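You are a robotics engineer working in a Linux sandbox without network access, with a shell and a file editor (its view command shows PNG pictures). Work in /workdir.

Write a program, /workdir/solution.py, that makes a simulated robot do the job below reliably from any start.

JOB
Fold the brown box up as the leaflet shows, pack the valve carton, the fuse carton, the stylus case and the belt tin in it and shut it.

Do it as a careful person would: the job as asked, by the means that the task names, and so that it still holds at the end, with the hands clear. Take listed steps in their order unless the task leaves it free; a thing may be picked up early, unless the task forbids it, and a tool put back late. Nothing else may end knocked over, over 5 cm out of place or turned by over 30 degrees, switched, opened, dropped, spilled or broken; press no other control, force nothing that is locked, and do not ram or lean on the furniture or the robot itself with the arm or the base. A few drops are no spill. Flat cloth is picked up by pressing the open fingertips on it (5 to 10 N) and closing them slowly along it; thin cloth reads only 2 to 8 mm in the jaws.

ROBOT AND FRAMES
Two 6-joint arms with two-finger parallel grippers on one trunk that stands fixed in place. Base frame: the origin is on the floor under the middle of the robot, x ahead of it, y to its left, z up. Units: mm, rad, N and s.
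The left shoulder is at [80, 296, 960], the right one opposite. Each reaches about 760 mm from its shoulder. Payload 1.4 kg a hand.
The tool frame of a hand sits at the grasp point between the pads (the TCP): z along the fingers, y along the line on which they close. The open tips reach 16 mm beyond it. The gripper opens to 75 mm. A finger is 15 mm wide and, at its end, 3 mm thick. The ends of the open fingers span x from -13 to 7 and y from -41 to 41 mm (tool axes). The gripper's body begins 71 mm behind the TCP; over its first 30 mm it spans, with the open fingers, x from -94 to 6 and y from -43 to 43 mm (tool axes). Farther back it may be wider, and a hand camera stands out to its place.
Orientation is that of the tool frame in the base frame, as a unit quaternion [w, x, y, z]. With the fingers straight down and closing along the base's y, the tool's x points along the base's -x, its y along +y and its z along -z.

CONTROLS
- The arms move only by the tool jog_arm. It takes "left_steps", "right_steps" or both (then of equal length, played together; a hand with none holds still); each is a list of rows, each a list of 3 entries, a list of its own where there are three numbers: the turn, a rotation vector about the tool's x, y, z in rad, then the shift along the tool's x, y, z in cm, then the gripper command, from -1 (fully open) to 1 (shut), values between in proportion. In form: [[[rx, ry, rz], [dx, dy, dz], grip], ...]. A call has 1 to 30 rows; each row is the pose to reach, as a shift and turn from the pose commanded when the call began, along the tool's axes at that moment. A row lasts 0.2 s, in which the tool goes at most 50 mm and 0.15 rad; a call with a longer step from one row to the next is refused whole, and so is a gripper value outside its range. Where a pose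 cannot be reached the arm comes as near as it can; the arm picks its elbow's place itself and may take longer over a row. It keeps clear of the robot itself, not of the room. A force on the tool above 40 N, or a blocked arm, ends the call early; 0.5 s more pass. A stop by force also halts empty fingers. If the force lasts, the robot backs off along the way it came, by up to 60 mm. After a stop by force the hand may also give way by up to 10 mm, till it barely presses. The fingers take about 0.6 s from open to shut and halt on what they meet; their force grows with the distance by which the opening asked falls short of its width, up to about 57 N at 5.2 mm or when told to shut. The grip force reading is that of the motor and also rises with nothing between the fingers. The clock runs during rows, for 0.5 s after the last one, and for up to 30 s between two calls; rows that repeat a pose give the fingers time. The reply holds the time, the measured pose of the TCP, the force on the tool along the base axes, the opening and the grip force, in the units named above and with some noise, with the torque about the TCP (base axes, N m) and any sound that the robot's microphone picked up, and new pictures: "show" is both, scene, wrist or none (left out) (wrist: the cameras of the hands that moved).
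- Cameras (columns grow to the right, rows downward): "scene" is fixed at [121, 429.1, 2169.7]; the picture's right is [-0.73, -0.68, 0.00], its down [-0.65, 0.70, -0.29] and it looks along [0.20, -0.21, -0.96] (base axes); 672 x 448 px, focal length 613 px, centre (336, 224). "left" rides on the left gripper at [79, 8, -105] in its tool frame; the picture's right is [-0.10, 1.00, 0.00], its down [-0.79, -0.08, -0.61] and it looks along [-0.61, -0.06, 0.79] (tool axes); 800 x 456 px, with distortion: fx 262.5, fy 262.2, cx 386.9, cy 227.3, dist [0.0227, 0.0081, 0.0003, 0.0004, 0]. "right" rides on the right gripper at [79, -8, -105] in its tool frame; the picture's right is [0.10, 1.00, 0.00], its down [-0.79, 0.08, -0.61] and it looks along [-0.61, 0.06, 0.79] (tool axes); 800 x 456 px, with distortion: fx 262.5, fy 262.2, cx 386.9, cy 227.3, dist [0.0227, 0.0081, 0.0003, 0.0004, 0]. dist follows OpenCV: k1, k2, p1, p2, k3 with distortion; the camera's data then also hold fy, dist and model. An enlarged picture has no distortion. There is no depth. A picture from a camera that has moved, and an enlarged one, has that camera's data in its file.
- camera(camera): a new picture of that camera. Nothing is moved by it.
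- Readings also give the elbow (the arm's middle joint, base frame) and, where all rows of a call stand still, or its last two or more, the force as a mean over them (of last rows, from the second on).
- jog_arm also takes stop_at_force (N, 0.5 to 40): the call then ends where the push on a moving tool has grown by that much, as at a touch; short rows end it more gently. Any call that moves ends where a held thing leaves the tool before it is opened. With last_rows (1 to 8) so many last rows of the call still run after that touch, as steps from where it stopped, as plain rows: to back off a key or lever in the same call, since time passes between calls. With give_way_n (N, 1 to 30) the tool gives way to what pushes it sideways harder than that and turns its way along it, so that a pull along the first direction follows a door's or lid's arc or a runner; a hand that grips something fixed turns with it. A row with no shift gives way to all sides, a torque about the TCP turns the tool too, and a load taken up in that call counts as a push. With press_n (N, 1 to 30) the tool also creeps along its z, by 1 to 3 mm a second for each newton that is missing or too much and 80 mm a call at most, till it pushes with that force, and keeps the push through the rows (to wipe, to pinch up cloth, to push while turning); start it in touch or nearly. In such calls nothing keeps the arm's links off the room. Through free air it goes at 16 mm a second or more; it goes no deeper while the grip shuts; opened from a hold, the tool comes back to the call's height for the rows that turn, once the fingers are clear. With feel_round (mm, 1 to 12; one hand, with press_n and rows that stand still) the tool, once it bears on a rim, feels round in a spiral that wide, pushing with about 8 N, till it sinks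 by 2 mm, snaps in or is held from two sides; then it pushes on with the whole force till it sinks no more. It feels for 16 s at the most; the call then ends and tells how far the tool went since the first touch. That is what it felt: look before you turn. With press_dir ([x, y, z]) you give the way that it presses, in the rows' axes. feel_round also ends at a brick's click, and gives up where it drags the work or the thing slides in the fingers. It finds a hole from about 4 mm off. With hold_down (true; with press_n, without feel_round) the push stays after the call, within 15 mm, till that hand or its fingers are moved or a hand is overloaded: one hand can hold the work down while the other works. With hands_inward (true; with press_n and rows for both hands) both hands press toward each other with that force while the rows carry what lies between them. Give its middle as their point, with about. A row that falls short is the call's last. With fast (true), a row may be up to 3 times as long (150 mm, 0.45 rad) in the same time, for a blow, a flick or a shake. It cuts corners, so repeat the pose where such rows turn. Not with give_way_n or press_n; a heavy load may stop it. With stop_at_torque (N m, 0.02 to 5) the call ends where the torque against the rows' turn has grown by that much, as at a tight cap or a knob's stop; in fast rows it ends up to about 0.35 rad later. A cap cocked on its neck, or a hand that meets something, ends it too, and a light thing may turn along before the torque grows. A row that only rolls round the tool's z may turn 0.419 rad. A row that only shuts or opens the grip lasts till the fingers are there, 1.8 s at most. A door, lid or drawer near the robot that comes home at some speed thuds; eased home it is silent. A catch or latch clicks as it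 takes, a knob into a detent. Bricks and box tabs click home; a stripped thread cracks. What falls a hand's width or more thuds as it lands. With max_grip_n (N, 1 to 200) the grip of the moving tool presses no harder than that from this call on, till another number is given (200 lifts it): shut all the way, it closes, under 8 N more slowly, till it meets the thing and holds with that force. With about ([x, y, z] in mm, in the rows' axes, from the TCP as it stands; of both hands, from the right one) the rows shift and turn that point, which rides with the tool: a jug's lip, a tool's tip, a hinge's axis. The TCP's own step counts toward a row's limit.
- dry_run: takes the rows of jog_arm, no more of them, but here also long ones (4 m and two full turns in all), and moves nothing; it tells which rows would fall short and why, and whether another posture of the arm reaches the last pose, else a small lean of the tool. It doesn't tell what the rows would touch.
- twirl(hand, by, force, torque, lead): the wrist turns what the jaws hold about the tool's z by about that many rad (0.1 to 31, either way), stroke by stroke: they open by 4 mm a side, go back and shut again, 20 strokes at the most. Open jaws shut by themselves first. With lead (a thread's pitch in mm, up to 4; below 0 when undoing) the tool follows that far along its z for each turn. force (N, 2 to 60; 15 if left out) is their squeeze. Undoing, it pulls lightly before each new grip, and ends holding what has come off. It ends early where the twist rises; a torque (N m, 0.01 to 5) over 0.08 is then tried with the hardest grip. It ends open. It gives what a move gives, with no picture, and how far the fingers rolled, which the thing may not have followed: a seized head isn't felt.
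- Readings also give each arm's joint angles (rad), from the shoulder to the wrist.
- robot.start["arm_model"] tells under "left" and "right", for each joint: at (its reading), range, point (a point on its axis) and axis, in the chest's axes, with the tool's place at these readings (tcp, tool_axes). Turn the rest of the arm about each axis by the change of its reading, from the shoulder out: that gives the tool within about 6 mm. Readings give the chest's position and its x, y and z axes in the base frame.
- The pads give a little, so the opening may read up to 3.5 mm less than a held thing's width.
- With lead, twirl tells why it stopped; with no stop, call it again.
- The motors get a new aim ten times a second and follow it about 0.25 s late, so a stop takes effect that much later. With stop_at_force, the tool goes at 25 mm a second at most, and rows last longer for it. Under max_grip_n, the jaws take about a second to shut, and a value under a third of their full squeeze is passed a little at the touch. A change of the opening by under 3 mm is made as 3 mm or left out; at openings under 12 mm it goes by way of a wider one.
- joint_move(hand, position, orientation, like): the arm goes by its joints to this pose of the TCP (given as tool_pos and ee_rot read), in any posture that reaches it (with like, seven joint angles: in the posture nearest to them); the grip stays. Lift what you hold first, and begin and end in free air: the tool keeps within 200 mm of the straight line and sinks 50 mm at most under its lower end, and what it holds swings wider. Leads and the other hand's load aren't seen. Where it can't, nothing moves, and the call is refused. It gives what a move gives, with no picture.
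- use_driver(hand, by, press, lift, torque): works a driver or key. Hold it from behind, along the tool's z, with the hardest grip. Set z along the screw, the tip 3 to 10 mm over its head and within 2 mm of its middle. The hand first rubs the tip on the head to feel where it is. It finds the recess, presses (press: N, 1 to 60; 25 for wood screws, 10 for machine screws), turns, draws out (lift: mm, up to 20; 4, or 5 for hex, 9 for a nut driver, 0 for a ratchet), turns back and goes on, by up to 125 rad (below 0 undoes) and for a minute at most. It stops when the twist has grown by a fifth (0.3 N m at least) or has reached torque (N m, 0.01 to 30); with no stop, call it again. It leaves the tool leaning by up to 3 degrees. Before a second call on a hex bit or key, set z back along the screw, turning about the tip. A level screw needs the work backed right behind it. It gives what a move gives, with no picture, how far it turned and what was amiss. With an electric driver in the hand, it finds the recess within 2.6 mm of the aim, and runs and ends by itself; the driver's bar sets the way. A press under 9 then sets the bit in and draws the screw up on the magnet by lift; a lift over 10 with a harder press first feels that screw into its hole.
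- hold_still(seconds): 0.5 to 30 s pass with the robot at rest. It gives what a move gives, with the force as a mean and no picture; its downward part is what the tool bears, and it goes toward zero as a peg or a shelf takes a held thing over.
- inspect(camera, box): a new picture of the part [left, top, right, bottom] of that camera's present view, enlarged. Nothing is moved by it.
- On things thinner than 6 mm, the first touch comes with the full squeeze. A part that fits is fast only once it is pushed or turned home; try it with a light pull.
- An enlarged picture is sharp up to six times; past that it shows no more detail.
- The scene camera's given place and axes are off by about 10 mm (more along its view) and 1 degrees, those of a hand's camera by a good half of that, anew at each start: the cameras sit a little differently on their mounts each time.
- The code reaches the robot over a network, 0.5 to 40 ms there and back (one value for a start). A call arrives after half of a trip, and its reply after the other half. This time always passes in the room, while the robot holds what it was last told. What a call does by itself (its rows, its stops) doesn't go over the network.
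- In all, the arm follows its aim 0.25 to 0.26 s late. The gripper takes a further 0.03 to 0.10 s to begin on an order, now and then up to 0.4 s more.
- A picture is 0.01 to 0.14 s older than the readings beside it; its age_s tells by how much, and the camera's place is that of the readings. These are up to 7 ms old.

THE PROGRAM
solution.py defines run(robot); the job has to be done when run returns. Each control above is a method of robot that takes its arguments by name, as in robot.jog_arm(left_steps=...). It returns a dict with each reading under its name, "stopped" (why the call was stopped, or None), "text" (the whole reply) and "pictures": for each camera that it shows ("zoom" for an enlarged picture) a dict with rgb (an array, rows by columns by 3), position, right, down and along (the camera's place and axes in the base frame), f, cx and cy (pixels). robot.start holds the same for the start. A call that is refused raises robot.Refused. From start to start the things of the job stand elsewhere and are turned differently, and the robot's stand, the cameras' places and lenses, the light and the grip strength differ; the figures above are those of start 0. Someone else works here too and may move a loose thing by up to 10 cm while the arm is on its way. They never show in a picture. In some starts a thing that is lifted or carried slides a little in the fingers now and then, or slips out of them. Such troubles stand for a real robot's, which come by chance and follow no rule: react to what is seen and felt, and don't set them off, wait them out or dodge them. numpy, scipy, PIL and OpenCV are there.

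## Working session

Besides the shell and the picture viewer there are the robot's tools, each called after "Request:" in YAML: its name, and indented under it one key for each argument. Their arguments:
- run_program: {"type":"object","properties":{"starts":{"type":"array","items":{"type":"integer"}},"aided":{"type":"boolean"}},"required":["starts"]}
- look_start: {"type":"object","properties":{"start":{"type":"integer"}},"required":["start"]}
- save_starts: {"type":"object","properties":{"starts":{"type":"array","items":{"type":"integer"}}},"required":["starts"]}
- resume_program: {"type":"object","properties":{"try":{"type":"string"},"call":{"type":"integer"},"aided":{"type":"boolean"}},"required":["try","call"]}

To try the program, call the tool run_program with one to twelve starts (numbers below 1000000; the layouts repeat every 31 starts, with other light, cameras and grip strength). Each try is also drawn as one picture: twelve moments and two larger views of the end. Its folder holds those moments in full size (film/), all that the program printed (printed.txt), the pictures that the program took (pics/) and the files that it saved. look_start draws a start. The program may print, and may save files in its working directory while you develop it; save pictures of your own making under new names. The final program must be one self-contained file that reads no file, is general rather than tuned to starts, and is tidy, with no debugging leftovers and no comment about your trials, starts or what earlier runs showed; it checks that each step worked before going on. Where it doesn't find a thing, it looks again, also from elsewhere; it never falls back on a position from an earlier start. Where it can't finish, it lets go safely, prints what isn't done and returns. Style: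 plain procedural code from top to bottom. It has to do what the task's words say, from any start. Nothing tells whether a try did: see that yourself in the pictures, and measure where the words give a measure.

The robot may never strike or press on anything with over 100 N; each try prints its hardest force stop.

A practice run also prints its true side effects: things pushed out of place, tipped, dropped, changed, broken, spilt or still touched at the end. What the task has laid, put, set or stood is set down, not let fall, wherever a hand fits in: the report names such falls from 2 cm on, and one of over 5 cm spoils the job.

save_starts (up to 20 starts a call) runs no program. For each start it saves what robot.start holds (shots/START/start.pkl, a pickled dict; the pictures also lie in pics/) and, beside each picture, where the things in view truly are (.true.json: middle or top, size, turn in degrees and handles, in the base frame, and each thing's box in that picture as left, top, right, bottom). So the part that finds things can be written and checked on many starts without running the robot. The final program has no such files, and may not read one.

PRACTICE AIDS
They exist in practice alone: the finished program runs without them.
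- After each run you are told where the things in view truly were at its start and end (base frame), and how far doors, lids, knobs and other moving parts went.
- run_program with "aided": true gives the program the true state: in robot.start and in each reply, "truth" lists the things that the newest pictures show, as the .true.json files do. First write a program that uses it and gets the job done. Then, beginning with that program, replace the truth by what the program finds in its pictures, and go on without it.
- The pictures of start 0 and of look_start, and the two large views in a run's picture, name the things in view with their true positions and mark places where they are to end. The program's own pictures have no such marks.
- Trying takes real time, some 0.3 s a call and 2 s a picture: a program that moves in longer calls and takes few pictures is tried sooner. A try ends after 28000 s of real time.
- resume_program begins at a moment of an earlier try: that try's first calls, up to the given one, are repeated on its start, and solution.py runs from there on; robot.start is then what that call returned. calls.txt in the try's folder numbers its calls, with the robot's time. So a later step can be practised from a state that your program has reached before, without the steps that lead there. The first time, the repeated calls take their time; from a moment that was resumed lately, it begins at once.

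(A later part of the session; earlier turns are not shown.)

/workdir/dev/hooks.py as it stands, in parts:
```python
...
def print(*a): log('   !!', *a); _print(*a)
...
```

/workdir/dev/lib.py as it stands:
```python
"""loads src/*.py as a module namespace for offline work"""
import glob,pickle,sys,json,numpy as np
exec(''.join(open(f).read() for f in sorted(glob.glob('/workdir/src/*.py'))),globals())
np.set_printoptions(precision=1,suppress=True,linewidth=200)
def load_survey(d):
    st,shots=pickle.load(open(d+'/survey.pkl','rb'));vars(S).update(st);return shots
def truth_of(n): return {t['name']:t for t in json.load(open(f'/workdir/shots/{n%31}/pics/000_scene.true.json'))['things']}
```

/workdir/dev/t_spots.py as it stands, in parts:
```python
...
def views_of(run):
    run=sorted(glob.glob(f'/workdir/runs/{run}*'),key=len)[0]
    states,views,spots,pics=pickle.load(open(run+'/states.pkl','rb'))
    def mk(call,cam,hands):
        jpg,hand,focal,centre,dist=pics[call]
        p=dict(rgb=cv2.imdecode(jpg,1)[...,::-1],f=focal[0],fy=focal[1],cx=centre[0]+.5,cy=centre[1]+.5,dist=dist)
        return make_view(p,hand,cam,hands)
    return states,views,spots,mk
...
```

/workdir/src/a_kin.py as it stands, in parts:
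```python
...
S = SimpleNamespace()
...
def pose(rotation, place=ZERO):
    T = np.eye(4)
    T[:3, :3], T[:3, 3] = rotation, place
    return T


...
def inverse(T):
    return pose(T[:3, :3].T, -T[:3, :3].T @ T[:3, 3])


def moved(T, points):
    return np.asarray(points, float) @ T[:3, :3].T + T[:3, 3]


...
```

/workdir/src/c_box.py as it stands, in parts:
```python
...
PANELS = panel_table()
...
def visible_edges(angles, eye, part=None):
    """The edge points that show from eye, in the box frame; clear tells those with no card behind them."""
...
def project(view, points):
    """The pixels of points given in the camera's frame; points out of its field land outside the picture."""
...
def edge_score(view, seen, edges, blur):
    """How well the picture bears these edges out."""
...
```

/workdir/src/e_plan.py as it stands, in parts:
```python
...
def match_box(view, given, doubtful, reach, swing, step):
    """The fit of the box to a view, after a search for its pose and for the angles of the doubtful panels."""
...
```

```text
0:41 1:29 2:36 3:67 4:27 5:48 6:4 7:36 8:147 FAILED real 1277s cpu 227s

start 9008: the program ran to its end; ended at 1210 s after 475 calls; force stops 1, the hardest at 40 N; side effects: none; picture: runs/104_start9008/film.png
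truly, at the start (base frame, mm): brown box middle [387.0, 125.0, 741.0], turned -5.0 degrees; valve carton middle [657.0, -267.0, 762.0], turned 91.0 degrees; brown box inside top [387.0, 127.0, 743.0], turned -5.0 degrees; fuse carton middle [589.0, -236.0, 762.0], turned 76.0 degrees; stylus case middle [516.0, -265.0, 760.0], turned 97.0 degrees; belt tin middle [444.0, -229.0, 759.0], turned 85.0 degrees; brown box left front ear middle [258.0, 42.0, 741.0], turned to -0.0 degrees (shut 90.0, open 0.0); brown box left side middle [266.0, 136.0, 741.0], turned to 0.0 degrees (shut 90.0, open 0.0); brown box wall top middle [376.0, 5.0, 741.0], turned to -0.0 degrees (shut 90.0, open 0.0); brown box front wall middle [378.0, 32.0, 741.0], turned to -0.0 degrees (shut 90.0, open 0.0); brown box inner wall middle [373.0, -22.0, 741.0], turned to -0.0 degrees (shut 90.0, open 0.0); brown box left back ear middle [275.0, 228.0, 741.0], turned to 0.0 degrees (shut 90.0, open 0.0); brown box back wall middle [395.0, 218.0, 741.0], turned to -0.0 degrees (shut 90.0, open 0.0); brown box right front ear middle [498.0, 20.0, 741.0], turned to -0.0 degrees (shut 90.0, open 0.0); brown box right side middle [507.0, 114.0, 741.0], turned to 0.0 degrees (shut 90.0, open 0.0); brown box left lid wing middle [294.0, 319.0, 741.0], turned to 0.0 degrees (shut 90.0, open 0.0)
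truly, at the end (base frame, mm): brown box middle [351.0, 64.0, 741.0], turned -4.0 degrees; brown box inside top [351.0, 65.0, 743.0], turned -4.0 degrees; brown box left back ear middle [286.0, 134.0, 766.0], turned to 89.4 degrees (shut 90.0, open 0.0); brown box back wall middle [355.0, 134.0, 766.0], turned to 87.6 degrees (shut 90.0, open 0.0); putty tin middle [520.0, -425.0, 757.0], turned -100.0 degrees; brown box left lid wing middle [261.0, 75.0, 768.0], turned to 94.7 degrees (shut 90.0, open 0.0); brown box left side middle [255.0, 70.0, 766.0], turned to 89.8 degrees (shut 90.0, open 0.0); brown box lid middle [351.0, 71.0, 786.0], turned to 95.4 degrees (shut 90.0, open 0.0); order board middle [543.0, -248.0, 745.0], turned 85.0 degrees; brown box right lid wing middle [441.0, 63.0, 768.0], turned to 97.9 degrees (shut 90.0, open 0.0); brown box left front ear middle [279.0, 2.0, 766.0], turned to 89.6 degrees (shut 90.0, open 0.0); brown box right side middle [447.0, 58.0, 766.0], turned to 89.8 degrees (shut 90.0, open 0.0); brown box wall top middle [347.0, -2.0, 790.0], turned to 90.0 degrees (shut 90.0, open 0.0); brown box lid flap middle [347.0, 6.0, 763.0], turned to 84.3 degrees (shut 90.0, open 0.0); record brush middle [615.0, -425.0, 759.0], turned -8.0 degrees; brown box inner wall middle [347.0, 2.0, 766.0], turned to 89.1 degrees (shut 90.0, open 0.0)
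truly, parts that move: brown box left front ear turns from 90 (shut) to 0 (open) degrees: -0 at the start, -2.1 to 139.6 on the way, 89.6 at the end; brown box left side turns from 90 (shut) to 0 (open) degrees: 0 at the start, 0 to 136.4 on the way, 89.8 at the end; brown box wall top turns from 90 (shut) to 0 (open) degrees: -0 at the start, -0.2 to 97.6 on the way, 90 at the end; brown box front wall turns from 90 (shut) to 0 (open) degrees: -0 at the start, -5.7 to 91.3 on the way, 89.4 at the end; brown box inner wall turns from 90 (shut) to 0 (open) degrees: -0 at the start, -0 to 107.3 on the way, 89.1 at the end; brown box left back ear turns from 90 (shut) to 0 (open) degrees: 0 at the start, -2.1 to 139.5 on the way, 89.4 at the end; brown box back wall turns from 90 (shut) to 0 (open) degrees: -0 at the start, -0.8 to 90.5 on the way, 87.6 at the end; brown box right front ear turns from 90 (shut) to 0 (open) degrees: -0 at the start, -2.2 to 140.3 on the way, 89.6 at the end
While trying to fold the left wing: a move ended early: stopped in row 19 (left hand): the force on the tool passed its limit at 40 N (the readings are from after the stop); the commanded pose is now the measured one
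0:37 1:42 2:31 3:59 4:33 5:47 6:4 7:50 8:42 9:26 10:25 11:17 12:12 13:14 14:14 15:15 16:6 real 1137s cpu 107s

start 10009: the program ran to its end; ended at 1376 s after 544 calls; force stops 1, the hardest at 40 N; side effects: none; picture: runs/104_start10009/film.png
truly, at the start (base frame, mm): brown box middle [494.0, 203.0, 741.0], turned -13.0 degrees; valve carton middle [421.0, -115.0, 762.0], turned -103.0 degrees; brown box inside top [494.0, 204.0, 743.0], turned -13.0 degrees; fuse carton middle [479.0, -161.0, 762.0], turned -118.0 degrees; stylus case middle [556.0, -151.0, 760.0], turned -97.0 degrees; belt tin middle [617.0, -204.0, 759.0], turned -109.0 degrees; brown box left front ear middle [355.0, 138.0, 741.0], turned to -0.0 degrees (shut 90.0, open 0.0); brown box inner wall middle [460.0, 59.0, 741.0], turned to -0.0 degrees (shut 90.0, open 0.0); brown box wall top middle [466.0, 85.0, 741.0], turned to -0.0 degrees (shut 90.0, open 0.0); brown box front wall middle [472.0, 112.0, 741.0], turned to -0.0 degrees (shut 90.0, open 0.0); brown box left side middle [376.0, 230.0, 741.0], turned to 0.0 degrees (shut 90.0, open 0.0); brown box left back ear middle [397.0, 320.0, 741.0], turned to 0.0 degrees (shut 90.0, open 0.0); brown box right front ear middle [589.0, 83.0, 741.0], turned to -0.0 degrees (shut 90.0, open 0.0); brown box back wall middle [515.0, 293.0, 741.0], turned to -0.0 degrees (shut 90.0, open 0.0); brown box right side middle [611.0, 175.0, 741.0], turned to 0.0 degrees (shut 90.0, open 0.0); order board middle [526.0, -162.0, 745.0], turned -109.0 degrees
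truly, at the end (base frame, mm): brown box middle [437.0, 59.0, 741.0], turned -11.0 degrees; brown box inside top [437.0, 61.0, 743.0], turned -11.0 degrees; brown box left back ear middle [381.0, 137.0, 766.0], turned to 89.4 degrees (shut 90.0, open 0.0); brown box left lid wing middle [349.0, 82.0, 769.0], turned to 95.3 degrees (shut 90.0, open 0.0); brown box left side middle [342.0, 78.0, 766.0], turned to 89.7 degrees (shut 90.0, open 0.0); brown box back wall middle [451.0, 128.0, 766.0], turned to 87.5 degrees (shut 90.0, open 0.0); brown box lid middle [438.0, 66.0, 787.0], turned to 95.0 degrees (shut 90.0, open 0.0); order board middle [526.0, -162.0, 745.0], turned -109.0 degrees; putty tin middle [620.0, -375.0, 757.0], turned -100.0 degrees; brown box wall top middle [424.0, -6.0, 790.0], turned to 87.0 degrees (shut 90.0, open 0.0)
truly, parts that move: brown box left front ear turns from 90 (shut) to 0 (open) degrees: -0 at the start, -2.2 to 139.8 on the way, 89.6 at the end; brown box inner wall turns from 90 (shut) to 0 (open) degrees: -0 at the start, -0 to 105.1 on the way, 92.9 at the end; brown box wall top turns from 90 (shut) to 0 (open) degrees: -0 at the start, -0.1 to 97.1 on the way, 87 at the end; brown box front wall turns from 90 (shut) to 0 (open) degrees: -0 at the start, -3.1 to 91.3 on the way, 89.4 at the end; brown box left side turns from 90 (shut) to 0 (open) degrees: 0 at the start, 0 to 136.4 on the way, 89.7 at the end; brown box left back ear turns from 90 (shut) to 0 (open) degrees: 0 at the start, -2.2 to 139.5 on the way, 89.4 at the end; brown box right front ear turns from 90 (shut) to 0 (open) degrees: -0 at the start, -2.4 to 140.2 on the way, 89.6 at the end; brown box back wall turns from 90 (shut) to 0 (open) degrees: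 -0 at the start, -0.8 to 90.6 on the way, 87.5 at the end
While trying to fold the left side up: the left hand did not get hold of the left side
While trying to fold the left wing: the left hand did not get hold of the left lid wing
While tipping the tray: a move ended early: stopped in row 23 (left hand): the force on the tool passed its limit at 40 N (the readings are from after the stop); the commanded pose is now the measured one
0:37 1:44 2:42 3:59 4:33 5:47 6:4 7:78 8:62 9:20 10:35 11:24 12:12 13:12 14:13 15:15 16:6 real 1250s cpu 123s

start 11010: the program ran to its end; ended at 1271 s after 493 calls; force stops 0; side effects: none; picture: runs/104_start11010/film.png
truly, at the start (base frame, mm): brown box middle [442.0, 9.0, 741.0], turned -7.0 degrees; valve carton middle [548.0, -309.0, 762.0], turned 101.0 degrees; brown box inside top [442.0, 11.0, 743.0], turned -7.0 degrees; fuse carton middle [476.0, -291.0, 762.0], turned 86.0 degrees; stylus case middle [410.0, -332.0, 760.0], turned 107.0 degrees; belt tin middle [332.0, -309.0, 759.0], turned 95.0 degrees; brown box left side middle [322.0, 23.0, 741.0], turned to 0.0 degrees (shut 90.0, open 0.0); brown box left front ear middle [311.0, -71.0, 741.0], turned to -0.0 degrees (shut 90.0, open 0.0); brown box left back ear middle [333.0, 115.0, 741.0], turned to 0.0 degrees (shut 90.0, open 0.0); brown box front wall middle [431.0, -84.0, 741.0], turned to -0.0 degrees (shut 90.0, open 0.0); brown box wall top middle [428.0, -111.0, 741.0], turned to -0.0 degrees (shut 90.0, open 0.0); brown box back wall middle [452.0, 101.0, 741.0], turned to -0.0 degrees (shut 90.0, open 0.0); brown box inner wall middle [425.0, -138.0, 741.0], turned to -0.0 degrees (shut 90.0, open 0.0); brown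 box left lid wing middle [354.0, 205.0, 741.0], turned to 0.0 degrees (shut 90.0, open 0.0); order board middle [433.0, -310.0, 745.0], turned 95.0 degrees; brown box lid middle [463.0, 189.0, 741.0], turned to -0.0 degrees (shut 90.0, open 0.0)
truly, at the end (base frame, mm): brown box middle [354.0, 30.0, 741.0], turned -10.0 degrees; brown box inside top [355.0, 31.0, 743.0], turned -10.0 degrees; order board middle [433.0, -310.0, 745.0], turned 95.0 degrees; brown box left back ear middle [297.0, 106.0, 766.0], turned to 89.4 degrees (shut 90.0, open 0.0); brown box back wall middle [366.0, 99.0, 766.0], turned to 87.5 degrees (shut 90.0, open 0.0); putty tin middle [520.0, -475.0, 757.0], turned -100.0 degrees; brown box left lid wing middle [265.0, 50.0, 768.0], turned to 91.3 degrees (shut 90.0, open 0.0); brown box left side middle [259.0, 46.0, 766.0], turned to 89.7 degrees (shut 90.0, open 0.0); brown box wall top middle [343.0, -35.0, 789.0], turned to 90.9 degrees (shut 90.0, open 0.0); brown box lid middle [356.0, 37.0, 786.0], turned to 95.2 degrees (shut 90.0, open 0.0); brown box front wall middle [343.0, -39.0, 766.0], turned to 89.4 degrees (shut 90.0, open 0.0); brown box left front ear middle [277.0, -24.0, 766.0], turned to 89.6 degrees (shut 90.0, open 0.0); brown box inner wall middle [344.0, -32.0, 766.0], turned to 88.3 degrees (shut 90.0, open 0.0); brown box lid flap middle [345.0, -27.0, 764.0], turned to 84.3 degrees (shut 90.0, open 0.0); record brush middle [615.0, -475.0, 759.0], turned -8.0 degrees
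truly, parts that move: brown box left side turns from 90 (shut) to 0 (open) degrees: 0 at the start, 0 to 136.5 on the way, 89.7 at the end; brown box left front ear turns from 90 (shut) to 0 (open) degrees: -0 at the start, -2.3 to 139.7 on the way, 89.6 at the end; brown box left back ear turns from 90 (shut) to 0 (open) degrees: 0 at the start, -2.2 to 139.6 on the way, 89.4 at the end; brown box front wall turns from 90 (shut) to 0 (open) degrees: -0 at the start, -3.3 to 91.4 on the way, 89.4 at the end; brown box wall top turns from 90 (shut) to 0 (open) degrees: -0 at the start, -0 to 97.7 on the way, 90.9 at the end; brown box back wall turns from 90 (shut) to 0 (open) degrees: -0 at the start, -0.9 to 90.5 on the way, 87.5 at the end; brown box inner wall turns from 90 (shut) to 0 (open) degrees: -0 at the start, -0 to 104.4 on the way, 88.3 at the end; brown box left lid wing turns from 90 (shut) to 0 (open) degrees: 0 at the start, 0 to 168 on the way, 91.3 at the end
0:37 1:35 2:47 3:59 4:32 5:51 6:4 7:35 8:64 9:24 10:25 11:15 12:13 13:14 14:16 15:15 16:6 real 1171s cpu 112s

start 12011: the program ran to its end; ended at 1323 s after 503 calls; force stops 0; side effects: none; picture: runs/104_start12011/film.png
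truly, at the start (base frame, mm): brown box middle [387.0, 265.0, 741.0], turned -10.0 degrees; valve carton middle [322.0, -25.0, 762.0], turned -101.0 degrees; brown box inside top [387.0, 267.0, 743.0], turned -10.0 degrees; fuse carton middle [382.0, -69.0, 762.0], turned -116.0 degrees; stylus case middle [459.0, -56.0, 760.0], turned -95.0 degrees; belt tin middle [522.0, -106.0, 759.0], turned -107.0 degrees; brown box front wall middle [370.0, 173.0, 741.0], turned to -0.0 degrees (shut 90.0, open 0.0); brown box wall top middle [365.0, 146.0, 741.0], turned to -0.0 degrees (shut 90.0, open 0.0); brown box inner wall middle [361.0, 120.0, 741.0], turned to -0.0 degrees (shut 90.0, open 0.0); brown box left side middle [268.0, 286.0, 741.0], turned to 0.0 degrees (shut 90.0, open 0.0); brown box back wall middle [404.0, 357.0, 741.0], turned to -0.0 degrees (shut 90.0, open 0.0); brown box left front ear middle [251.0, 193.0, 741.0], turned to -0.0 degrees (shut 90.0, open 0.0); brown box right side middle [506.0, 243.0, 741.0], turned to 0.0 degrees (shut 90.0, open 0.0); brown box right front ear middle [489.0, 150.0, 741.0], turned to -0.0 degrees (shut 90.0, open 0.0); brown box left back ear middle [285.0, 378.0, 741.0], turned to 0.0 degrees (shut 90.0, open 0.0); brown box right back ear middle [522.0, 335.0, 741.0], turned to 0.0 degrees (shut 90.0, open 0.0)
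truly, at the end (base frame, mm): brown box middle [371.0, 172.0, 742.0], turned 3.0 degrees; valve carton middle [322.0, -25.0, 762.0], turned -101.0 degrees; brown box inside top [371.0, 174.0, 743.0], turned 3.0 degrees; fuse carton middle [382.0, -69.0, 762.0], turned -116.0 degrees; stylus case middle [459.0, -56.0, 760.0], turned -95.0 degrees; belt tin middle [522.0, -106.0, 759.0], turned -107.0 degrees; brown box left lid wing middle [269.0, 351.0, 759.0], turned to 91.0 degrees (shut 90.0, open 0.0); brown box left back ear middle [296.0, 239.0, 766.0], turned to 77.2 degrees (shut 90.0, open 0.0); brown box lid middle [361.0, 353.0, 742.0], turned to 0.0 degrees (shut 90.0, open 0.0); brown box lid flap middle [356.0, 436.0, 742.0], turned to 0.6 degrees (shut 90.0, open 0.0); brown box back wall middle [366.0, 265.0, 742.0], turned to -0.1 degrees (shut 90.0, open 0.0); brown box left side middle [274.0, 166.0, 766.0], turned to 88.8 degrees (shut 90.0, open 0.0); brown box right lid wing middle [459.0, 362.0, 758.0], turned to 68.8 degrees (shut 90.0, open 0.0); brown box right back ear middle [438.0, 248.0, 766.0], turned to 76.7 degrees (shut 90.0, open 0.0); brown box left front ear middle [307.0, 102.0, 766.0], turned to 89.6 degrees (shut 90.0, open 0.0); brown box wall top middle [375.0, 106.0, 790.0], turned to 81.6 degrees (shut 90.0, open 0.0)
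truly, parts that move: brown box front wall turns from 90 (shut) to 0 (open) degrees: -0 at the start, -3.2 to 91.3 on the way, 89.5 at the end; brown box wall top turns from 90 (shut) to 0 (open) degrees: -0 at the start, -0.1 to 97.4 on the way, 81.6 at the end; brown box inner wall turns from 90 (shut) to 0 (open) degrees: -0 at the start, -0 to 105.5 on the way, 97.4 at the end; brown box left side turns from 90 (shut) to 0 (open) degrees: 0 at the start, 0 to 136.5 on the way, 88.8 at the end; brown box back wall turns from 90 (shut) to 0 (open) degrees: -0 at the start, -0.7 to 1.9 on the way, -0.1 at the end; brown box left front ear turns from 90 (shut) to 0 (open) degrees: -0 at the start, -2.3 to 140 on the way, 89.6 at the end; brown box right side turns from 90 (shut) to 0 (open) degrees: 0 at the start, 0 to 138.1 on the way, 88.8 at the end; brown box right front ear turns from 90 (shut) to 0 (open) degrees: -0 at the start, -3.7 to 139.8 on the way, 89.6 at the end
While trying to fold the left wing: the left hand did not get hold of the left lid wing
Not done: fold the right wing; fold the lid's flap; raise the back wall; pack the valve carton; pack the fuse carton; pack the stylus case; pack the belt tin; shut the lid; press the lid and the tabs home.
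0:37 1:47 2:39 3:59 4:57 5:55 6:4 7:68 8:131 FAILED real 1182s cpu 104s
```

```bash
cd /workdir; awk '/^== 8/{f=1} f' runs/104_start8007/log.txt | cut -c1-170 | sed -n 1,110p
```

```text
== 8 fold the right wing
#289 travel<take_hold L d[0 -1 -1] F[0 0 1] g32.5/0
#290 take_hold<move_box L d[-2 1 -2] F[2 -2 2] g32.5/0
#291 set_jaws<clamp L d[-1 1 -2] F[1 -1 2] g2.2/51
#292 slide_to<move_box L d[0 1 -1] F[1 0 -2] g2.2/51
#293 set_jaws<let_go L d[0 -0 -1] F[-1 0 -0] g30.1/0
#294 leave_hold<move_box L d[2 0 -0] F[3 -2 -2] g30.1/0
#295 travel<look_from L d[0 0 1] F[-2 -0 -2] g75.0/0
#296 snapshot<look_from
   fit match 0.57 support 76 doubt 0.7 {}
   LOOK [396 149 -10] 
   PLAN [396 149 -10] margin 26 worth 0 90
#297 travel<raise_flap L d[-2 -1 -0] F[0 0 0] g75.0/0
#298 land<raise_flap L d[-2 -3 -4] F[-1 -1 18] g74.4/0
#299 pry<raise_flap L d[-1 -3 -4] F[4 -0 18] g64.8/10
#300 pry<raise_flap L d[3 -2 -0] F[-3 0 6] g75.0/0
#301 land<raise_flap L d[1 -2 -4] F[5 1 17] g75.0/0
#302 pry<raise_flap L d[-2 -2 -4] F[3 1 16] g62.3/11
#303 pry<raise_flap L d[6 -2 -0] F[-5 0 5] g74.7/0
#304 raise_flap<fold_flap L d[1 -1 1] F[3 -0 -2] g74.7/0
#305 travel<look_from L d[-1 1 -2] F[2 0 -0] g74.7/0
#306 snapshot<look_from
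   fit match 0.70 support 90 doubt 0.5 {'RW': (18, 4.0)}
#307 travel<look_from L d[-4 -1 -2] F[0 0 0] g74.7/0
#308 snapshot<look_from
   fit match 0.56 support 70 doubt 0.9 {'RW': (18, 4.3)}
#309 travel<look_from L d[-0 -2 -1] F[1 1 2] g74.7/0
#310 snapshot<look_from
   fit match 0.75 support 117 doubt 0.3 {'RW': (18, 6.7)}
#311 travel<look_from L d[-3 -1 -1] F[0 -1 -1] g74.7/0
#312 snapshot<look_from
   fit match 0.53 support 119 doubt 0.4 {'RW': (18, 3.5)}
#313 travel<look_from L d[0 -1 -1] F[-1 0 -1] g74.7/0
#314 snapshot<look_from
   fit match 0.57 support 91 doubt 0.7 {'RW': (18, 5.2)}
   LOOK [395 148 -9] 
   PLAN [395 148 -9] margin 26 worth 0 90
#315 travel<raise_flap L d[-1 -2 20] F[-9 -1 -0] g74.7/0
#316 travel<raise_flap L d[-1 -1 -2] F[-0 0 1] g74.7/0
#317 land<raise_flap L d[-1 -2 -4] F[-5 -2 19] g74.4/0
#318 pry<raise_flap L d[-4 -3 -4] F[7 -0 16] g57.4/7
#319 pry<raise_flap L d[4 -3 -0] F[-5 -1 6] g74.7/0
#320 raise_flap<fold_flap L d[0 -2 1] F[0 -0 -3] g74.7/0
#321 travel<look_from L d[-4 0 -2] F[1 -0 1] g74.7/0
#322 snapshot<look_from
   fit match 0.60 support 77 doubt 0.6 {'RW': (10, 2.2)}
   LOOK [393 150 -9] 
   PLAN [393 150 -9] margin 26 worth 0 90
#323 travel<raise_flap L d[-1 1 -3] F[0 1 -0] g74.7/0
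#324 land<raise_flap L d[-2 -2 -4] F[-0 -0 19] g74.4/0
#325 pry<raise_flap L d[-6 -0 -4] F[-4 -2 16] g54.2/4
#326 pry<raise_flap L d[6 -2 -0] F[-5 -2 5] g74.7/0
#327 raise_flap<fold_flap L d[1 0 -1] F[-0 -1 -2] g75.0/0
#328 travel<look_from L d[-2 -0 -2] F[2 0 1] g75.0/0
#329 snapshot<look_from
   fit match 0.65 support 82 doubt 0.6 {'RW': (6, 1.8)}
   LOOK [393 151 -8] 
   PLAN [393 151 -8] margin 26 worth 0 90
#330 travel<raise_flap L d[-2 -0 -0] F[1 -0 0] g75.0/0
#331 land<raise_flap L d[-2 -2 -4] F[-4 -1 18] g74.4/0
#332 pry<raise_flap L d[-4 -2 -4] F[4 -0 16] g55.2/5
#333 pry<raise_flap L d[3 -1 -0] F[-7 -1 8] g74.7/0
#334 land<raise_flap L d[0 -1 -4] F[-4 -1 17] g74.7/0
#335 pry<raise_flap L d[-5 -1 -4] F[7 -0 16] g53.6/0
#336 pry<raise_flap L d[5 -1 -0] F[-5 -1 5] g75.0/0
#337 raise_flap<fold_flap L d[-1 -1 2] F[0 1 -2] g75.0/0
#338 travel<look_from L d[-2 0 -2] F[1 -0 -0] g75.0/0
#339 snapshot<look_from
   fit match 0.66 support 85 doubt 0.6 {'RW': (5, 1.7)}
   LOOK [394 151 -8] 
   PLAN [394 151 -8] margin 26 worth 0 90
#340 travel<raise_flap L d[-2 -1 -2] F[-1 -0 -0] g75.0/0
#341 land<raise_flap L d[-1 -3 -4] F[-1 -0 19] g74.7/0
#342 pry<raise_flap L d[-5 -1 -4] F[6 0 17] g53.6/2
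#343 pry<raise_flap L d[1 -1 -1] F[-4 -1 5] g75.0/0
#344 land<raise_flap L d[2 -3 -4] F[1 1 17] g75.0/0
#345 pry<raise_flap L d[-6 -2 -4] F[3 1 18] g49.3/4
#346 pry<raise_flap L d[7 -2 -0] F[-5 -1 6] g75.0/0
#347 raise_flap<fold_flap L d[2 -1 2] F[8 2 -1] g75.0/0
#348 travel<look_from L d[-4 -1 -2] F[2 -0 0] g75.0/0
#349 snapshot<look_from
   fit match 0.66 support 84 doubt 0.6 {'RW': (4, 1.8)}
   LOOK [397 151 -8] 
   PLAN [397 151 -8] margin 26 worth 0 90
#350 travel<raise_flap L d[-1 -0 0] F[-0 -1 0] g75.0/0
#351 land<raise_flap L d[-1 -3 -4] F[-1 -1 20] g74.7/0
#352 pry<raise_flap L d[-7 -1 -4] F[2 -1 18] g50.2/5
#353 pry<raise_flap L d[3 -2 -1] F[-6 -0 6] g74.7/0
#354 land<raise_flap L d[1 -3 -4] F[1 -0 17] g74.7/0
#355 pry<raise_flap L d[-6 -1 -4] F[4 0 18] g51.1/4
#356 pry<raise_flap L d[6 -2 -0] F[-4 -0 6] g75.0/0
#357 raise_flap<fold_flap L d[0 -1 -0] F[1 -0 -2] g75.0/0
#358 travel<look_from L d[-3 -1 -1] F[2 0 0] g75.0/0
#359 snapshot<look_from
   fit match 0.61 support 79 doubt 0.6 {'RW': (3, 1.7)}
   LOOK [399 151 -8] 
   PLAN [399 151 -8] margin 26 worth 0 90
#360 travel<raise_flap L d[-1 1 -3] F[-7 -1 1] g75.0/0
#361 land<raise_flap L d[-0 -1 -4] F[1 -1 17] g74.7/0
#362 pry<raise_flap L d[-5 -1 -4] F[-3 -1 17] g54.6/4
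#363 pry<raise_flap L d[5 -1 0] F[-5 -0 4] g75.0/0
#364 land<raise_flap L d[0 -2 -4] F[-2 -1 17] g74.7/0
#365 pry<raise_flap L d[-5 -1 -4] F[-2 -2 18] g51.5/3
#366 pry<raise_flap L d[7 -2 0] F[-5 0 5] g75.0/0
#367 raise_flap<fold_flap L d[3 -0 2] F[6 1 -1] g75.0/0
#368 travel<look_from L d[-4 -0 -1] F[9 0 1] g75.0/0
#369 snapshot<look_from
   fit match 0.64 support 83 doubt 0.6 {'RW': (2, 1.8)}
   LOOK [404 149 -8] 
   PLAN [404 149 -8] margin 16 worth 0 90
```

```bash
cd /workdir && cat dev/t_views.py; ls runs/104_start8007/pics | sed -n '90,140p' | grep png | tr '\n' ' '; sed -n 60,274p src/c_box.py
```

```text
"""t_views.py TAG RUN... : replays the saved box fits and stores the results under TAG"""
import sys
tag,runs=sys.argv[1],sys.argv[2:]
exec(open('/workdir/dev/t_spots.py').read().replace("__name__=='__main__'","False"))
res={}
for run in runs:
    states,views,spots,mk=views_of(run);seen=set();last=None
    for call,cam,box,angles,doubtful,hands,truth in views:
        key=(run,call,tuple(np.round(list(angles.values()))),tuple(doubtful))
        if key in seen or (run=='081_start3' and call>420): continue
        seen.add(key)
        if last!=call: view=mk(call,cam,hands);last=call
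        S.box=box;fit=match_box(view,angles,doubtful,16,4,4);b=truth['brown box']
        err=planar(fit.box)-planar(on_table(*b['centre'][:2],b['yaw'])@shift([0,1.9,0]))
        true={n:truth['brown box '+n]['now'] for n in angles if 'brown box '+n in truth}
        res[key]=dict(match=fit.match,support=fit.support,doubt=fit.place_doubt,err=err,angles=fit.angles,true=true,doubtful=doubtful,given=angles,unsure=list(fit.unsure))
pickle.dump(res,open(f'/tmp/views_{tag}.pkl','wb'))
352_left.png 354_left.png 356_left.png 364_left.png 372_left.png 382_left.png 393_left.png 404_left.png 414_left.png 425_left.png 433_left.png 444_left.png 454_left.png 465_left.png 473_left.png 484_left.png                 on = [other for other in creases if abs(way @ PANELS[other].axis) > 0.99
                      and abs((point - PANELS[other].crease) @ heading(PANELS[other].out)) < 1]
                rows.append((index, point, way, NAMES.index(on[0]) if on else 0))
    panel, point, way, crease = (np.array(column) for column in zip(*rows))
    return SimpleNamespace(panel=panel, point=point, way=way, crease=crease)


def border_table():
    """For each panel, the lines that bound it as rows of (a, b, c), with a x + b y + c above 0 inside."""
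    table = np.zeros((len(NAMES), 8, 3)) + [0, 0, 99]
    for index, panel in enumerate(PANELS.values()):
        hull = cv2.convexHull(panel.outline.astype('f4'))[:, 0].astype(float)
        inward = unit((np.roll(hull, -1, 0) - hull)[:, ::-1] * [-1, 1])
        table[index, :len(hull)] = np.c_[inward, -(inward * hull).sum(1)]
    return table


EDGES, BORDERS = edge_table(), border_table()
CARRIES = np.array([[name in lineage(other) for other in NAMES] for name in NAMES])


def panel_frames(angles):
    """Where each panel of the flat blank gets to at these crease angles, in the box frame."""
    frames = {'floor': np.eye(4)}
    for name in NAMES[1:]:
        panel = PANELS[name]
        frames[name] = frames[panel.parent] @ turn(panel.axis, angles[name], panel.crease)
    return np.array(list(frames.values()))


def rays_meet_card(frames, eye, points, own):
    """Whether the sight line to each point meets another panel before the point, and whether behind it."""
    R, place = frames[:, :3, :3], frames[:, :3, 3]
    start = np.einsum('pji,pj->pi', R, eye - place)
    ray = (points - eye) @ R
    rise = np.where(abs(ray[..., 2]) < 1e-6, 1e-6, ray[..., 2])
    share = (HALF_CARD - start[:, None, 2]) / rise
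    hit = start[:, None, :2] + share[..., None] * ray[..., :2]
    inside = (hit @ BORDERS[:, :, :2].transpose(0, 2, 1) + BORDERS[:, None, :, 2]).min(2)
    inside[own, np.arange(len(own))] = -99
    beyond = (share - 1) * abs(rise)
    return ((inside > -1) & (share > 0) & (beyond < -2)).any(0), ((inside > -2.5) & (beyond >= -2)).any(0)


def visible_edges(angles, eye, part=None):
    """The edge points that show from eye, in the box frame; clear tells those with no card behind them."""
    frames = panel_frames(angles)
    fold = np.array([90] + [angles[name] for name in NAMES[1:]])[EDGES.crease]
    pick = (fold > 25) & (CARRIES[NAMES.index(part)][EDGES.panel] if part else True)
    panel, on_crease, fold = EDGES.panel[pick], EDGES.crease[pick] > 0, fold[pick]
    R = frames[panel, :3, :3]
    point = np.einsum('nij,nj->ni', R, EDGES.point[pick]) + frames[panel, :3, 3]
    way, face = np.einsum('nij,nj->ni', R, EDGES.way[pick]), R[:, :, 2]
    outward, sight = np.cross(way, face), unit(eye - point)
    facing, cut_shows = (sight * face).sum(1), (sight * outward).sum(1) > 0
    inner = on_crease & (facing > 0)
    layer = np.where(inner, 1, np.sign(facing) * np.where(cut_shows, -1, 1))
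    away = outward * np.maximum(abs(facing), 0.05)[:, None] + face * (0.1 * layer)[:, None]
    point = point + HALF_CARD * (face * layer[:, None] - outward * (inner * np.minimum(fold / 90, 2))[:, None])
    hidden = rays_meet_card(frames, eye, point, panel)[0]
    backed = rays_meet_card(frames, eye, point + 5 * outward * on_crease[:, None], panel)[1]
    keep = ~hidden & (point[:, 2] > -1)
    return SimpleNamespace(point=point[keep], way=way[keep], away=away[keep], panel=panel[keep], frames=frames,
                           clear=(~backed & ~inner)[keep], crease=on_crease[keep])


def project(view, points):
    """The pixels of points given in the camera's frame; points out of its field land outside the picture."""
    depth = np.maximum(points[..., 2], 1.0)
    x, y = np.clip(points[..., 0] / depth, -3, 3), np.clip(points[..., 1] / depth, -3, 3)
    k1, k2, p1, p2, k3 = view.dist
    r = np.minimum(x * x + y * y, 4)
    grow = 1 + r * (k1 + r * (k2 + r * k3))
    x, y = x * grow + 2 * p1 * x * y + p2 * (r + 2 * x * x), y * grow + p1 * (r + 2 * y * y) + 2 * p2 * x * y
    return np.stack([x, y], -1) * view.focal + view.centre


def lookup(image, pixels):
    """The image's values at the nearest pixels, and 0 outside it."""
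    column, row = np.rint(pixels[..., 0]).astype(int), np.rint(pixels[..., 1]).astype(int)
    inside = (column >= 0) & (column < image.shape[1]) & (row >= 0) & (row < image.shape[0])
    values = image[np.where(inside, row, 0), np.where(inside, column, 0)]
    return values * inside.reshape(inside.shape + (1,) * (image.ndim - 2))


def make_view(picture, hand, camera, hands):
    """A picture with its camera's true pose and the mask of where no hand is; hands holds their poses and gaps."""
    rgb = picture['rgb'].astype('f4')
    view = SimpleNamespace(rgb=rgb, hand=hand, pose=camera, dist=picture.get('dist', np.zeros(5)), slopes={},
                           focal=np.array([picture['f'], picture.get('fy', picture['f'])]),
                           centre=np.array([picture['cx'], picture['cy']]) - 0.5)
    view.shades = np.dstack([rgb[..., 0] - 1.15 * rgb[..., 2], rgb.mean(2)])
    covered = np.zeros(rgb.shape[:2], 'u1')
    for name, (T, gap) in hands.items():
        parts = hand_parts(gap)[:3 if name == hand else 5]
        for corners in parts:
            points = moved(inverse(camera) @ T, corners)
            if points[:, 2].max() > 30:
                cv2.fillConvexPoly(covered, cv2.convexHull(np.rint(project(view, points)).astype('i4')), 1)
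    covered[:2], covered[-2:], covered[:, :2], covered[:, -2:] = 1, 1, 1, 1
    view.room = cv2.distanceTransform(1 - covered, cv2.DIST_L2, 3)
    return view


def slopes(view, blur):
    """The gradients of brownness and of brightness, each against the brightness round it, and the free mask."""
    if blur not in view.slopes:
        soft = cv2.GaussianBlur(view.shades, (0, 0), blur)
        down, right = np.gradient(soft, axis=(0, 1))
        scale = 2.5 * blur / (soft[..., 1:] + 15)
        free = (view.room > 4 + blur)[..., None]
        view.slopes[blur] = (np.dstack([right * scale, down * scale]) * free).astype('f4')
    return view.slopes[blur]


def image_edges(view, seen, edges):
    """Pixels, unit normals and lengths of the edge points; seen is the box's pose in the camera, or several."""
    R, place = np.swapaxes(seen[..., :3, :3], -1, -2), seen[..., None, :3, 3]
    pixels = project(view, edges.point @ R + place)
    along = project(view, (edges.point + edges.way) @ R + place) - pixels
    normal = unit(along[..., ::-1] * [1, -1])
    outward = project(view, (edges.point + edges.away) @ R + place) - pixels
    return pixels, normal * np.sign((normal * outward).sum(-1, keepdims=True)), np.linalg.norm(along, axis=-1)


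def edge_score(view, seen, edges, blur):
    """How well the picture bears these edges out."""
    pixels, normal, length = image_edges(view, seen, edges)
    slope = lookup(slopes(view, blur), pixels)
    across = slope[..., :2] * normal[..., :1] + slope[..., 2:] * normal[..., 1:]
    along = slope[..., :2] * normal[..., 1:] - slope[..., 2:] * normal[..., :1]
    outline = np.tanh(-across[..., 0] / 0.25) - np.tanh(abs(along[..., 0]) / 0.25)
    shading = np.tanh(abs(across[..., 1]) / 0.2) - np.tanh(abs(along[..., 1]) / 0.2)
    score = np.where(edges.clear, 0.8 * outline + 0.3 * shading, np.where(edges.crease, 0.25, 0.6) * shading)
    return ((score - 0.15 * slope.any(-1)) * np.minimum(length, 1.0)).sum(-1)


def search_pose(view, box, angles, reach, swing, step):
    """The best pose on a grid round box, reach wide to all sides and turned by up to swing."""
    edges = visible_edges(angles, moved(inverse(box), view.pose[:3, 3]))
    sparse = slice(None, None, 3 if step > 5 else 2)
    edges = SimpleNamespace(**{key: value[sparse] for key, value in vars(edges).items()})
    x, y, yaw = planar(box)
    far = np.linalg.norm(view.pose[:3, 3] - box[:3, 3])
    blur = float(np.clip(np.round(0.7 * step * view.focal[0] / far), 2, 6))
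    dx, dy = np.mgrid[-reach:reach + 1:step, -reach:reach + 1:step].reshape(2, -1)
    best = (-np.inf, box)
    for twist in np.arange(-swing, swing + 0.1, step / 2):
        boxes = on_table(x + dx, y + dy, yaw + twist)
        score = edge_score(view, inverse(view.pose) @ boxes, edges, blur)
        if score.max() > best[0]:
            best = (score.max(), boxes[score.argmax()])
    return best[1]


def search_angle(view, box, angles, name, low, high):
    seen, eye = inverse(view.pose) @ box, moved(inverse(box), view.pose[:3, 3])
    tries = np.arange(low, high + 0.1, 2.5)
    scores = [edge_score(view, seen, visible_edges({**angles, name: angle}, eye, name), 1.5) for angle in tries]
    return tries[np.argmax(scores)]


def nearest_edges(view, pixels, normal, clear, radius):
    """For each pixel, how far along its normal the picture's edge lies, whether there is one, and whether it shows."""
    offsets = np.arange(-radius - 1, radius + 1.1, 0.5)
    grid = (pixels[:, None] + normal[:, None] * offsets[:, None]).astype('f4')
    soft = cv2.GaussianBlur(view.shades, (0, 0), max(0.7, radius / 10))
    profile = cv2.remap(soft, grid[..., 0], grid[..., 1], cv2.INTER_LINEAR, borderMode=cv2.BORDER_REPLICATE)
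    fall = (profile[:, :-2] - profile[:, 2:]) / (profile[..., 1].mean(1) + 15)[:, None, None] * max(1, radius / 8)
    strength = np.where(clear[:, None], fall[..., 0] + 0.25 * abs(fall[..., 1]), abs(fall[..., 1]))
    strength = strength * (lookup(view.room, grid)[:, 1:-1] > 3)
    offsets, rows = offsets[1:-1], np.arange(len(pixels))
    peak = np.clip((strength * (1 - 0.5 * (offsets / radius) ** 2)).argmax(1), 1, len(offsets) - 2)
    before, top, after = (strength[rows, peak + k] for k in (-1, 0, 1))
    offset = offsets[peak] + np.clip(0.25 * (before - after) / np.minimum(before - 2 * top + after, -1e-6), -0.5, 0.5)
    shows = lookup(view.room, pixels) > 6
    return offset, shows & (top > np.where(clear, 0.04, 0.025)) & (top >= np.maximum(before, after)), shows


def fit_box(view, box, angles, slack, pose_slack, radii):
    """Draws the box's pose and the angles named in slack to the picture's edges; the slacks say how far they may go."""
    names, angles, eye = list(slack), dict(angles), view.pose[:3, 3]
    prior = 1 / np.r_[pose_slack, [slack[name] for name in names]] ** 2
    gone = np.zeros(len(prior))
    for radius in radii:
        seen = inverse(view.pose) @ box
        edges = visible_edges(angles, moved(inverse(box), eye))
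        pixels, normal, length = image_edges(view, seen, edges)
        offset, found, shows = nearest_edges(view, pixels, normal, edges.clear, radius)
        motions = [np.broadcast_to(axis, edges.point.shape) for axis in (X, Y, Z)]
        motions += [np.cross(np.radians(axis), edges.point) for axis in (X, Y, Z)]
        for name in names:
            index, panel = NAMES.index(name), PANELS[name]
            frame = edges.frames[index]
            swing = np.cross(np.radians(frame[:3, :3] @ panel.axis), edges.point - moved(frame, panel.crease))
            motions.append(swing * CARRIES[index][edges.panel][:, None])
        nudged = project(view, moved(seen, edges.point + 0.01 * np.array(motions)))
        rates = ((nudged - pixels) * normal).sum(-1).T / 0.01
        trust = found * np.minimum(length, 1) * np.where(edges.clear, 1, np.where(edges.crease, 0.1, 0.3))
        change = np.zeros(len(prior))
        for scale in (radius, radius / 2, radius / 3, radius / 4):
            weight = trust / (1 + ((offset - rates @ change) / scale) ** 2) ** 2 / max(1, radius / 4) ** 2
            known = rates.T @ (rates * weight[:, None])
            change = np.linalg.solve(known + np.diag(prior), rates.T @ (weight * offset) - prior * gone)
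        gone += change
        box = box @ pose(spin(np.radians(change[3:6])), change[:3])
        for name, step in zip(names, change[6:]):
            angles[name] += step
    agrees, counts = found & (abs(offset - rates @ change) < 1.3), shows & edges.clear
    doubt = np.sqrt(np.diag(np.linalg.inv(known + np.diag(prior))))
    return SimpleNamespace(box=box, angles=angles, known=known[:6, :6], doubt=dict(zip(names, doubt[6:])),
                           place_doubt=doubt[[0, 1, 5]].max(), support=(agrees & counts).sum(),
                           match=(agrees & counts).sum() / max(counts.sum(), 1))
```

```bash
cd /workdir && cat dev/t_spots.py | head -30; cat > dev/t_angle.py <<'E'
"""t_angle.py RUN NAME call... : pictures at those calls, with the score over the flap's angle"""
import sys
run,name,calls=sys.argv[1],sys.argv[2],[int(c) for c in sys.argv[3:]]
exec(open('/workdir/dev/t_spots.py').read().replace("__name__=='__main__'","False"))
states,views,spots,mk=views_of(run);tiles=[];done=set()
for call,cam,box,angles,doubtful,hands,truth in views:
    if call not in calls or call in done: continue
    done.add(call);view=mk(call,cam,hands);S.box=box
    fit=match_box(view,angles,doubtful,16,4,4)
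    seen,eye=inverse(view.pose)@fit.box,moved(inverse(fit.box),view.pose[:3,3])
    tries=np.arange(0,111,5);sc=[edge_score(view,seen,visible_edges({**angles,name:a},eye,name),1.5) for a in tries]
    print(call,'eye',eye.round(),'fit',round(fit.angles[name]),'true',truth.get('brown box '+name,{}).get('now'),' '.join(f'{s:.0f}' for s in sc))
    im=view.rgb.astype('u1')[...,::-1].copy();im=cv2.resize(im,None,fx=2,fy=2,interpolation=cv2.INTER_CUBIC)
    e=visible_edges(fit.angles,eye);p=project(view,moved(seen,e.point))
    for q,c in zip(p,e.clear): cv2.circle(im,tuple(np.rint(2*q+0.5).astype(int)),1,(0,255,0) if c else (255,0,0),-1)
    c=2*project(view,moved(seen,PANELS[name].crease*[1,0,1]+[0,PANELS[name].outline[:,1].mean(),0])).astype(int)
    im=cv2.copyMakeBorder(im,200,200,200,200,cv2.BORDER_CONSTANT)[c[1]+50:c[1]+350,c[0]:c[0]+400]
    cv2.putText(im,str(call),(5,18),0,0.6,(0,255,255),1);tiles.append(im)
while len(tiles)%3: tiles.append(tiles[0]*0)
cv2.imwrite('/tmp/m.png',np.vstack([np.hstack(tiles[i:i+3]) for i in range(0,len(tiles),3)]))
E
python3 dev/t_angle.py 104_start8007 'right lid wing' 306 308 310 312 314 322 329 339 359
```

```text
"""t_spots.py RUN... : replays the saved spot_thing calls; prints those that differ from the truth. SHOW=call draws one."""
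exec(open('/workdir/dev/lib.py').read())
import os,zlib
def views_of(run):
    run=sorted(glob.glob(f'/workdir/runs/{run}*'),key=len)[0]
    states,views,spots,pics=pickle.load(open(run+'/states.pkl','rb'))
    def mk(call,cam,hands):
        jpg,hand,focal,centre,dist=pics[call]
        p=dict(rgb=cv2.imdecode(jpg,1)[...,::-1],f=focal[0],fy=focal[1],cx=centre[0]+.5,cy=centre[1]+.5,dist=dist)
        return make_view(p,hand,cam,hands)
    return states,views,spots,mk
if __name__=='__main__':
  for run in sys.argv[1:]:
    states,views,spots,mk=views_of(run);out=[];seen=set()
    for call,name,a,cam,box,grey,hands,truth in spots:
        key=(name,tuple(np.round(cam[:3,3]/15)))
        if key in seen or name not in truth: continue
        seen.add(key);S.box,S.grey=box,grey;view=mk(call,cam,hands)
        F=sightings(view,THINGS[name],*a);c=np.array(truth[name]['centre'])
        good=max([s for s,T in F if np.linalg.norm(T[:2,3]-c[:2])<22],default=-1);bad=max([s for s,T in F if np.linalg.norm(T[:2,3]-c[:2])>=22],default=-1)
        out.append(f"{call}{name[0]}{'H' if a[1]<200 else ''}:{good:.2f}"+(f'/BAD{bad:.2f}' if bad>.35 else ''))
        if os.environ.get('SHOW')==str(call): cv2.imwrite('/workdir/pics/m.png',view.rgb[...,::-1].astype('u1'))
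    print(run,' '.join(out))Traceback (most recent call last):
  File "/workdir/dev/t_angle.py", line 5, in <module>
    states,views,spots,mk=views_of(run);tiles=[];done=set()
                          ~~~~~~~~^^^^^
  File "<string>", line 5, in views_of
IndexError: list index out of range
```

View /tmp/m.png

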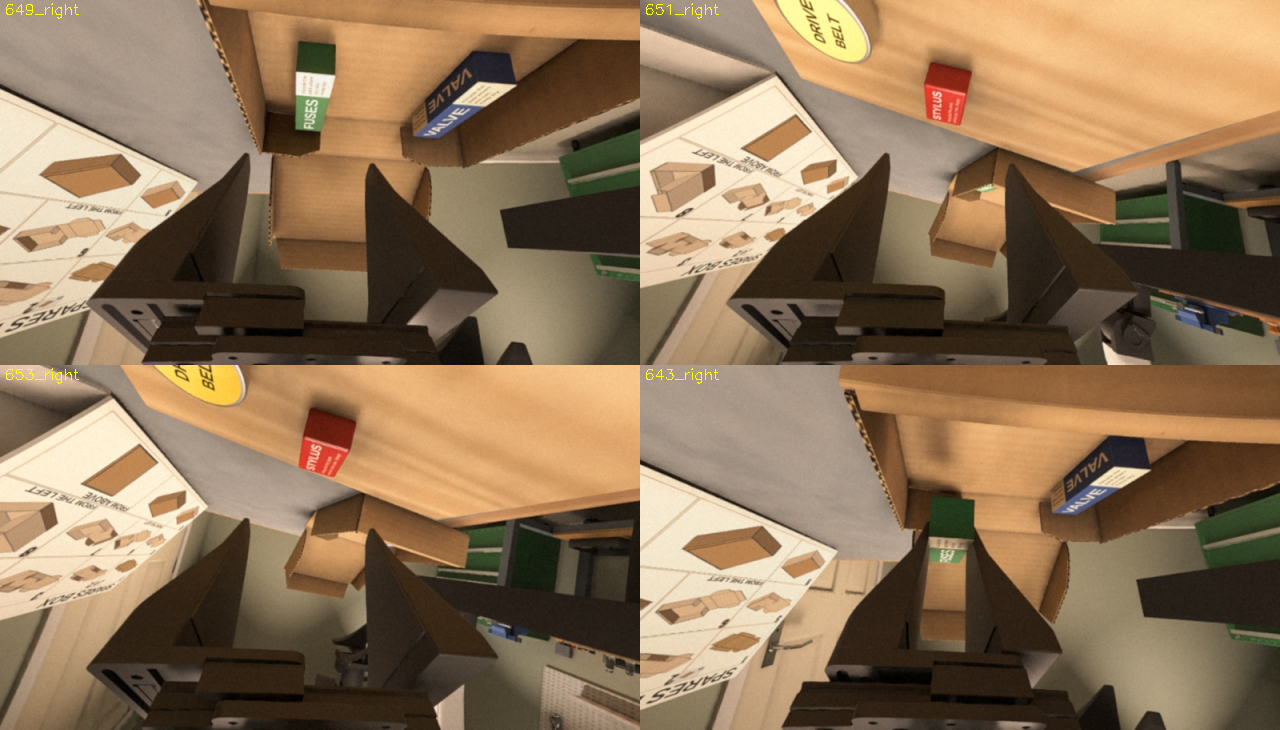

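```bash
cd /workdir && cat dev/lib.py | head -20; sed -i 's/^run,name,calls=/RUN,NAME,calls=/; s/views_of(run)/views_of(RUN)/; s/^states,views/name=NAME;states,views/' dev/t_angle.py; python3 dev/t_angle.py 104_start8007 'right lid wing' 306 308 310 312 314 322 329 339 359
```

```text
"""loads src/*.py as a module namespace for offline work"""
import glob,pickle,sys,json,numpy as np
exec(''.join(open(f).read() for f in sorted(glob.glob('/workdir/src/*.py'))),globals())
np.set_printoptions(precision=1,suppress=True,linewidth=200)
def load_survey(d):
    st,shots=pickle.load(open(d+'/survey.pkl','rb'));vars(S).update(st);return shots
def truth_of(n): return {t['name']:t for t in json.load(open(f'/workdir/shots/{n%31}/pics/000_scene.true.json'))['things']}
306 eye [-45. 140. 273.] fit 18 true None 1 3 6 7 8 8 5 5 5 4 4 3 0 -2 -4 -4 -5 -5 -5 -6 -6 -6 -4
308 eye [  7.  35. 298.] fit 18 true None 4 5 6 7 7 7 4 3 2 -1 -2 -4 -5 -6 -6 -6 -6 -6 -6 -6 -4 -4 -3
310 eye [ -9. 241. 296.] fit 18 true None 2 5 7 7 8 8 4 4 4 3 1 -0 -2 -3 -4 -5 -6 -6 -6 -6 -5 -3 -4
312 eye [-143.  125.  353.] fit 18 true None 1 2 3 4 5 5 3 3 3 3 3 3 2 2 1 -1 -2 -2 -3 -3 -3 -3 -3
314 eye [-101.   41.  365.] fit 18 true None 1 2 3 4 4 4 2 2 2 2 2 1 -0 -2 -3 -3 -3 -4 -4 -4 -4 -4 -3
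322 eye [-50. 136. 271.] fit 9 true None 6 9 10 9 8 7 6 6 7 7 8 9 10 7 3 -1 -2 -3 -3 -3 -3 -3 -2
329 eye [-49. 137. 270.] fit 6 true None 8 9 9 7 7 5 4 4 4 5 6 7 8 8 5 -1 -3 -3 -3 -3 -3 -3 -3
339 eye [-52. 138. 270.] fit 4 true None 9 10 8 8 6 5 4 4 4 4 5 7 8 9 7 2 -1 -3 -3 -3 -3 -3 -3
359 eye [-53. 138. 271.] fit 3 true None 9 9 8 7 5 5 4 3 3 4 5 6 8 8 8 3 -1 -3 -3 -3 -3 -3 -3
```

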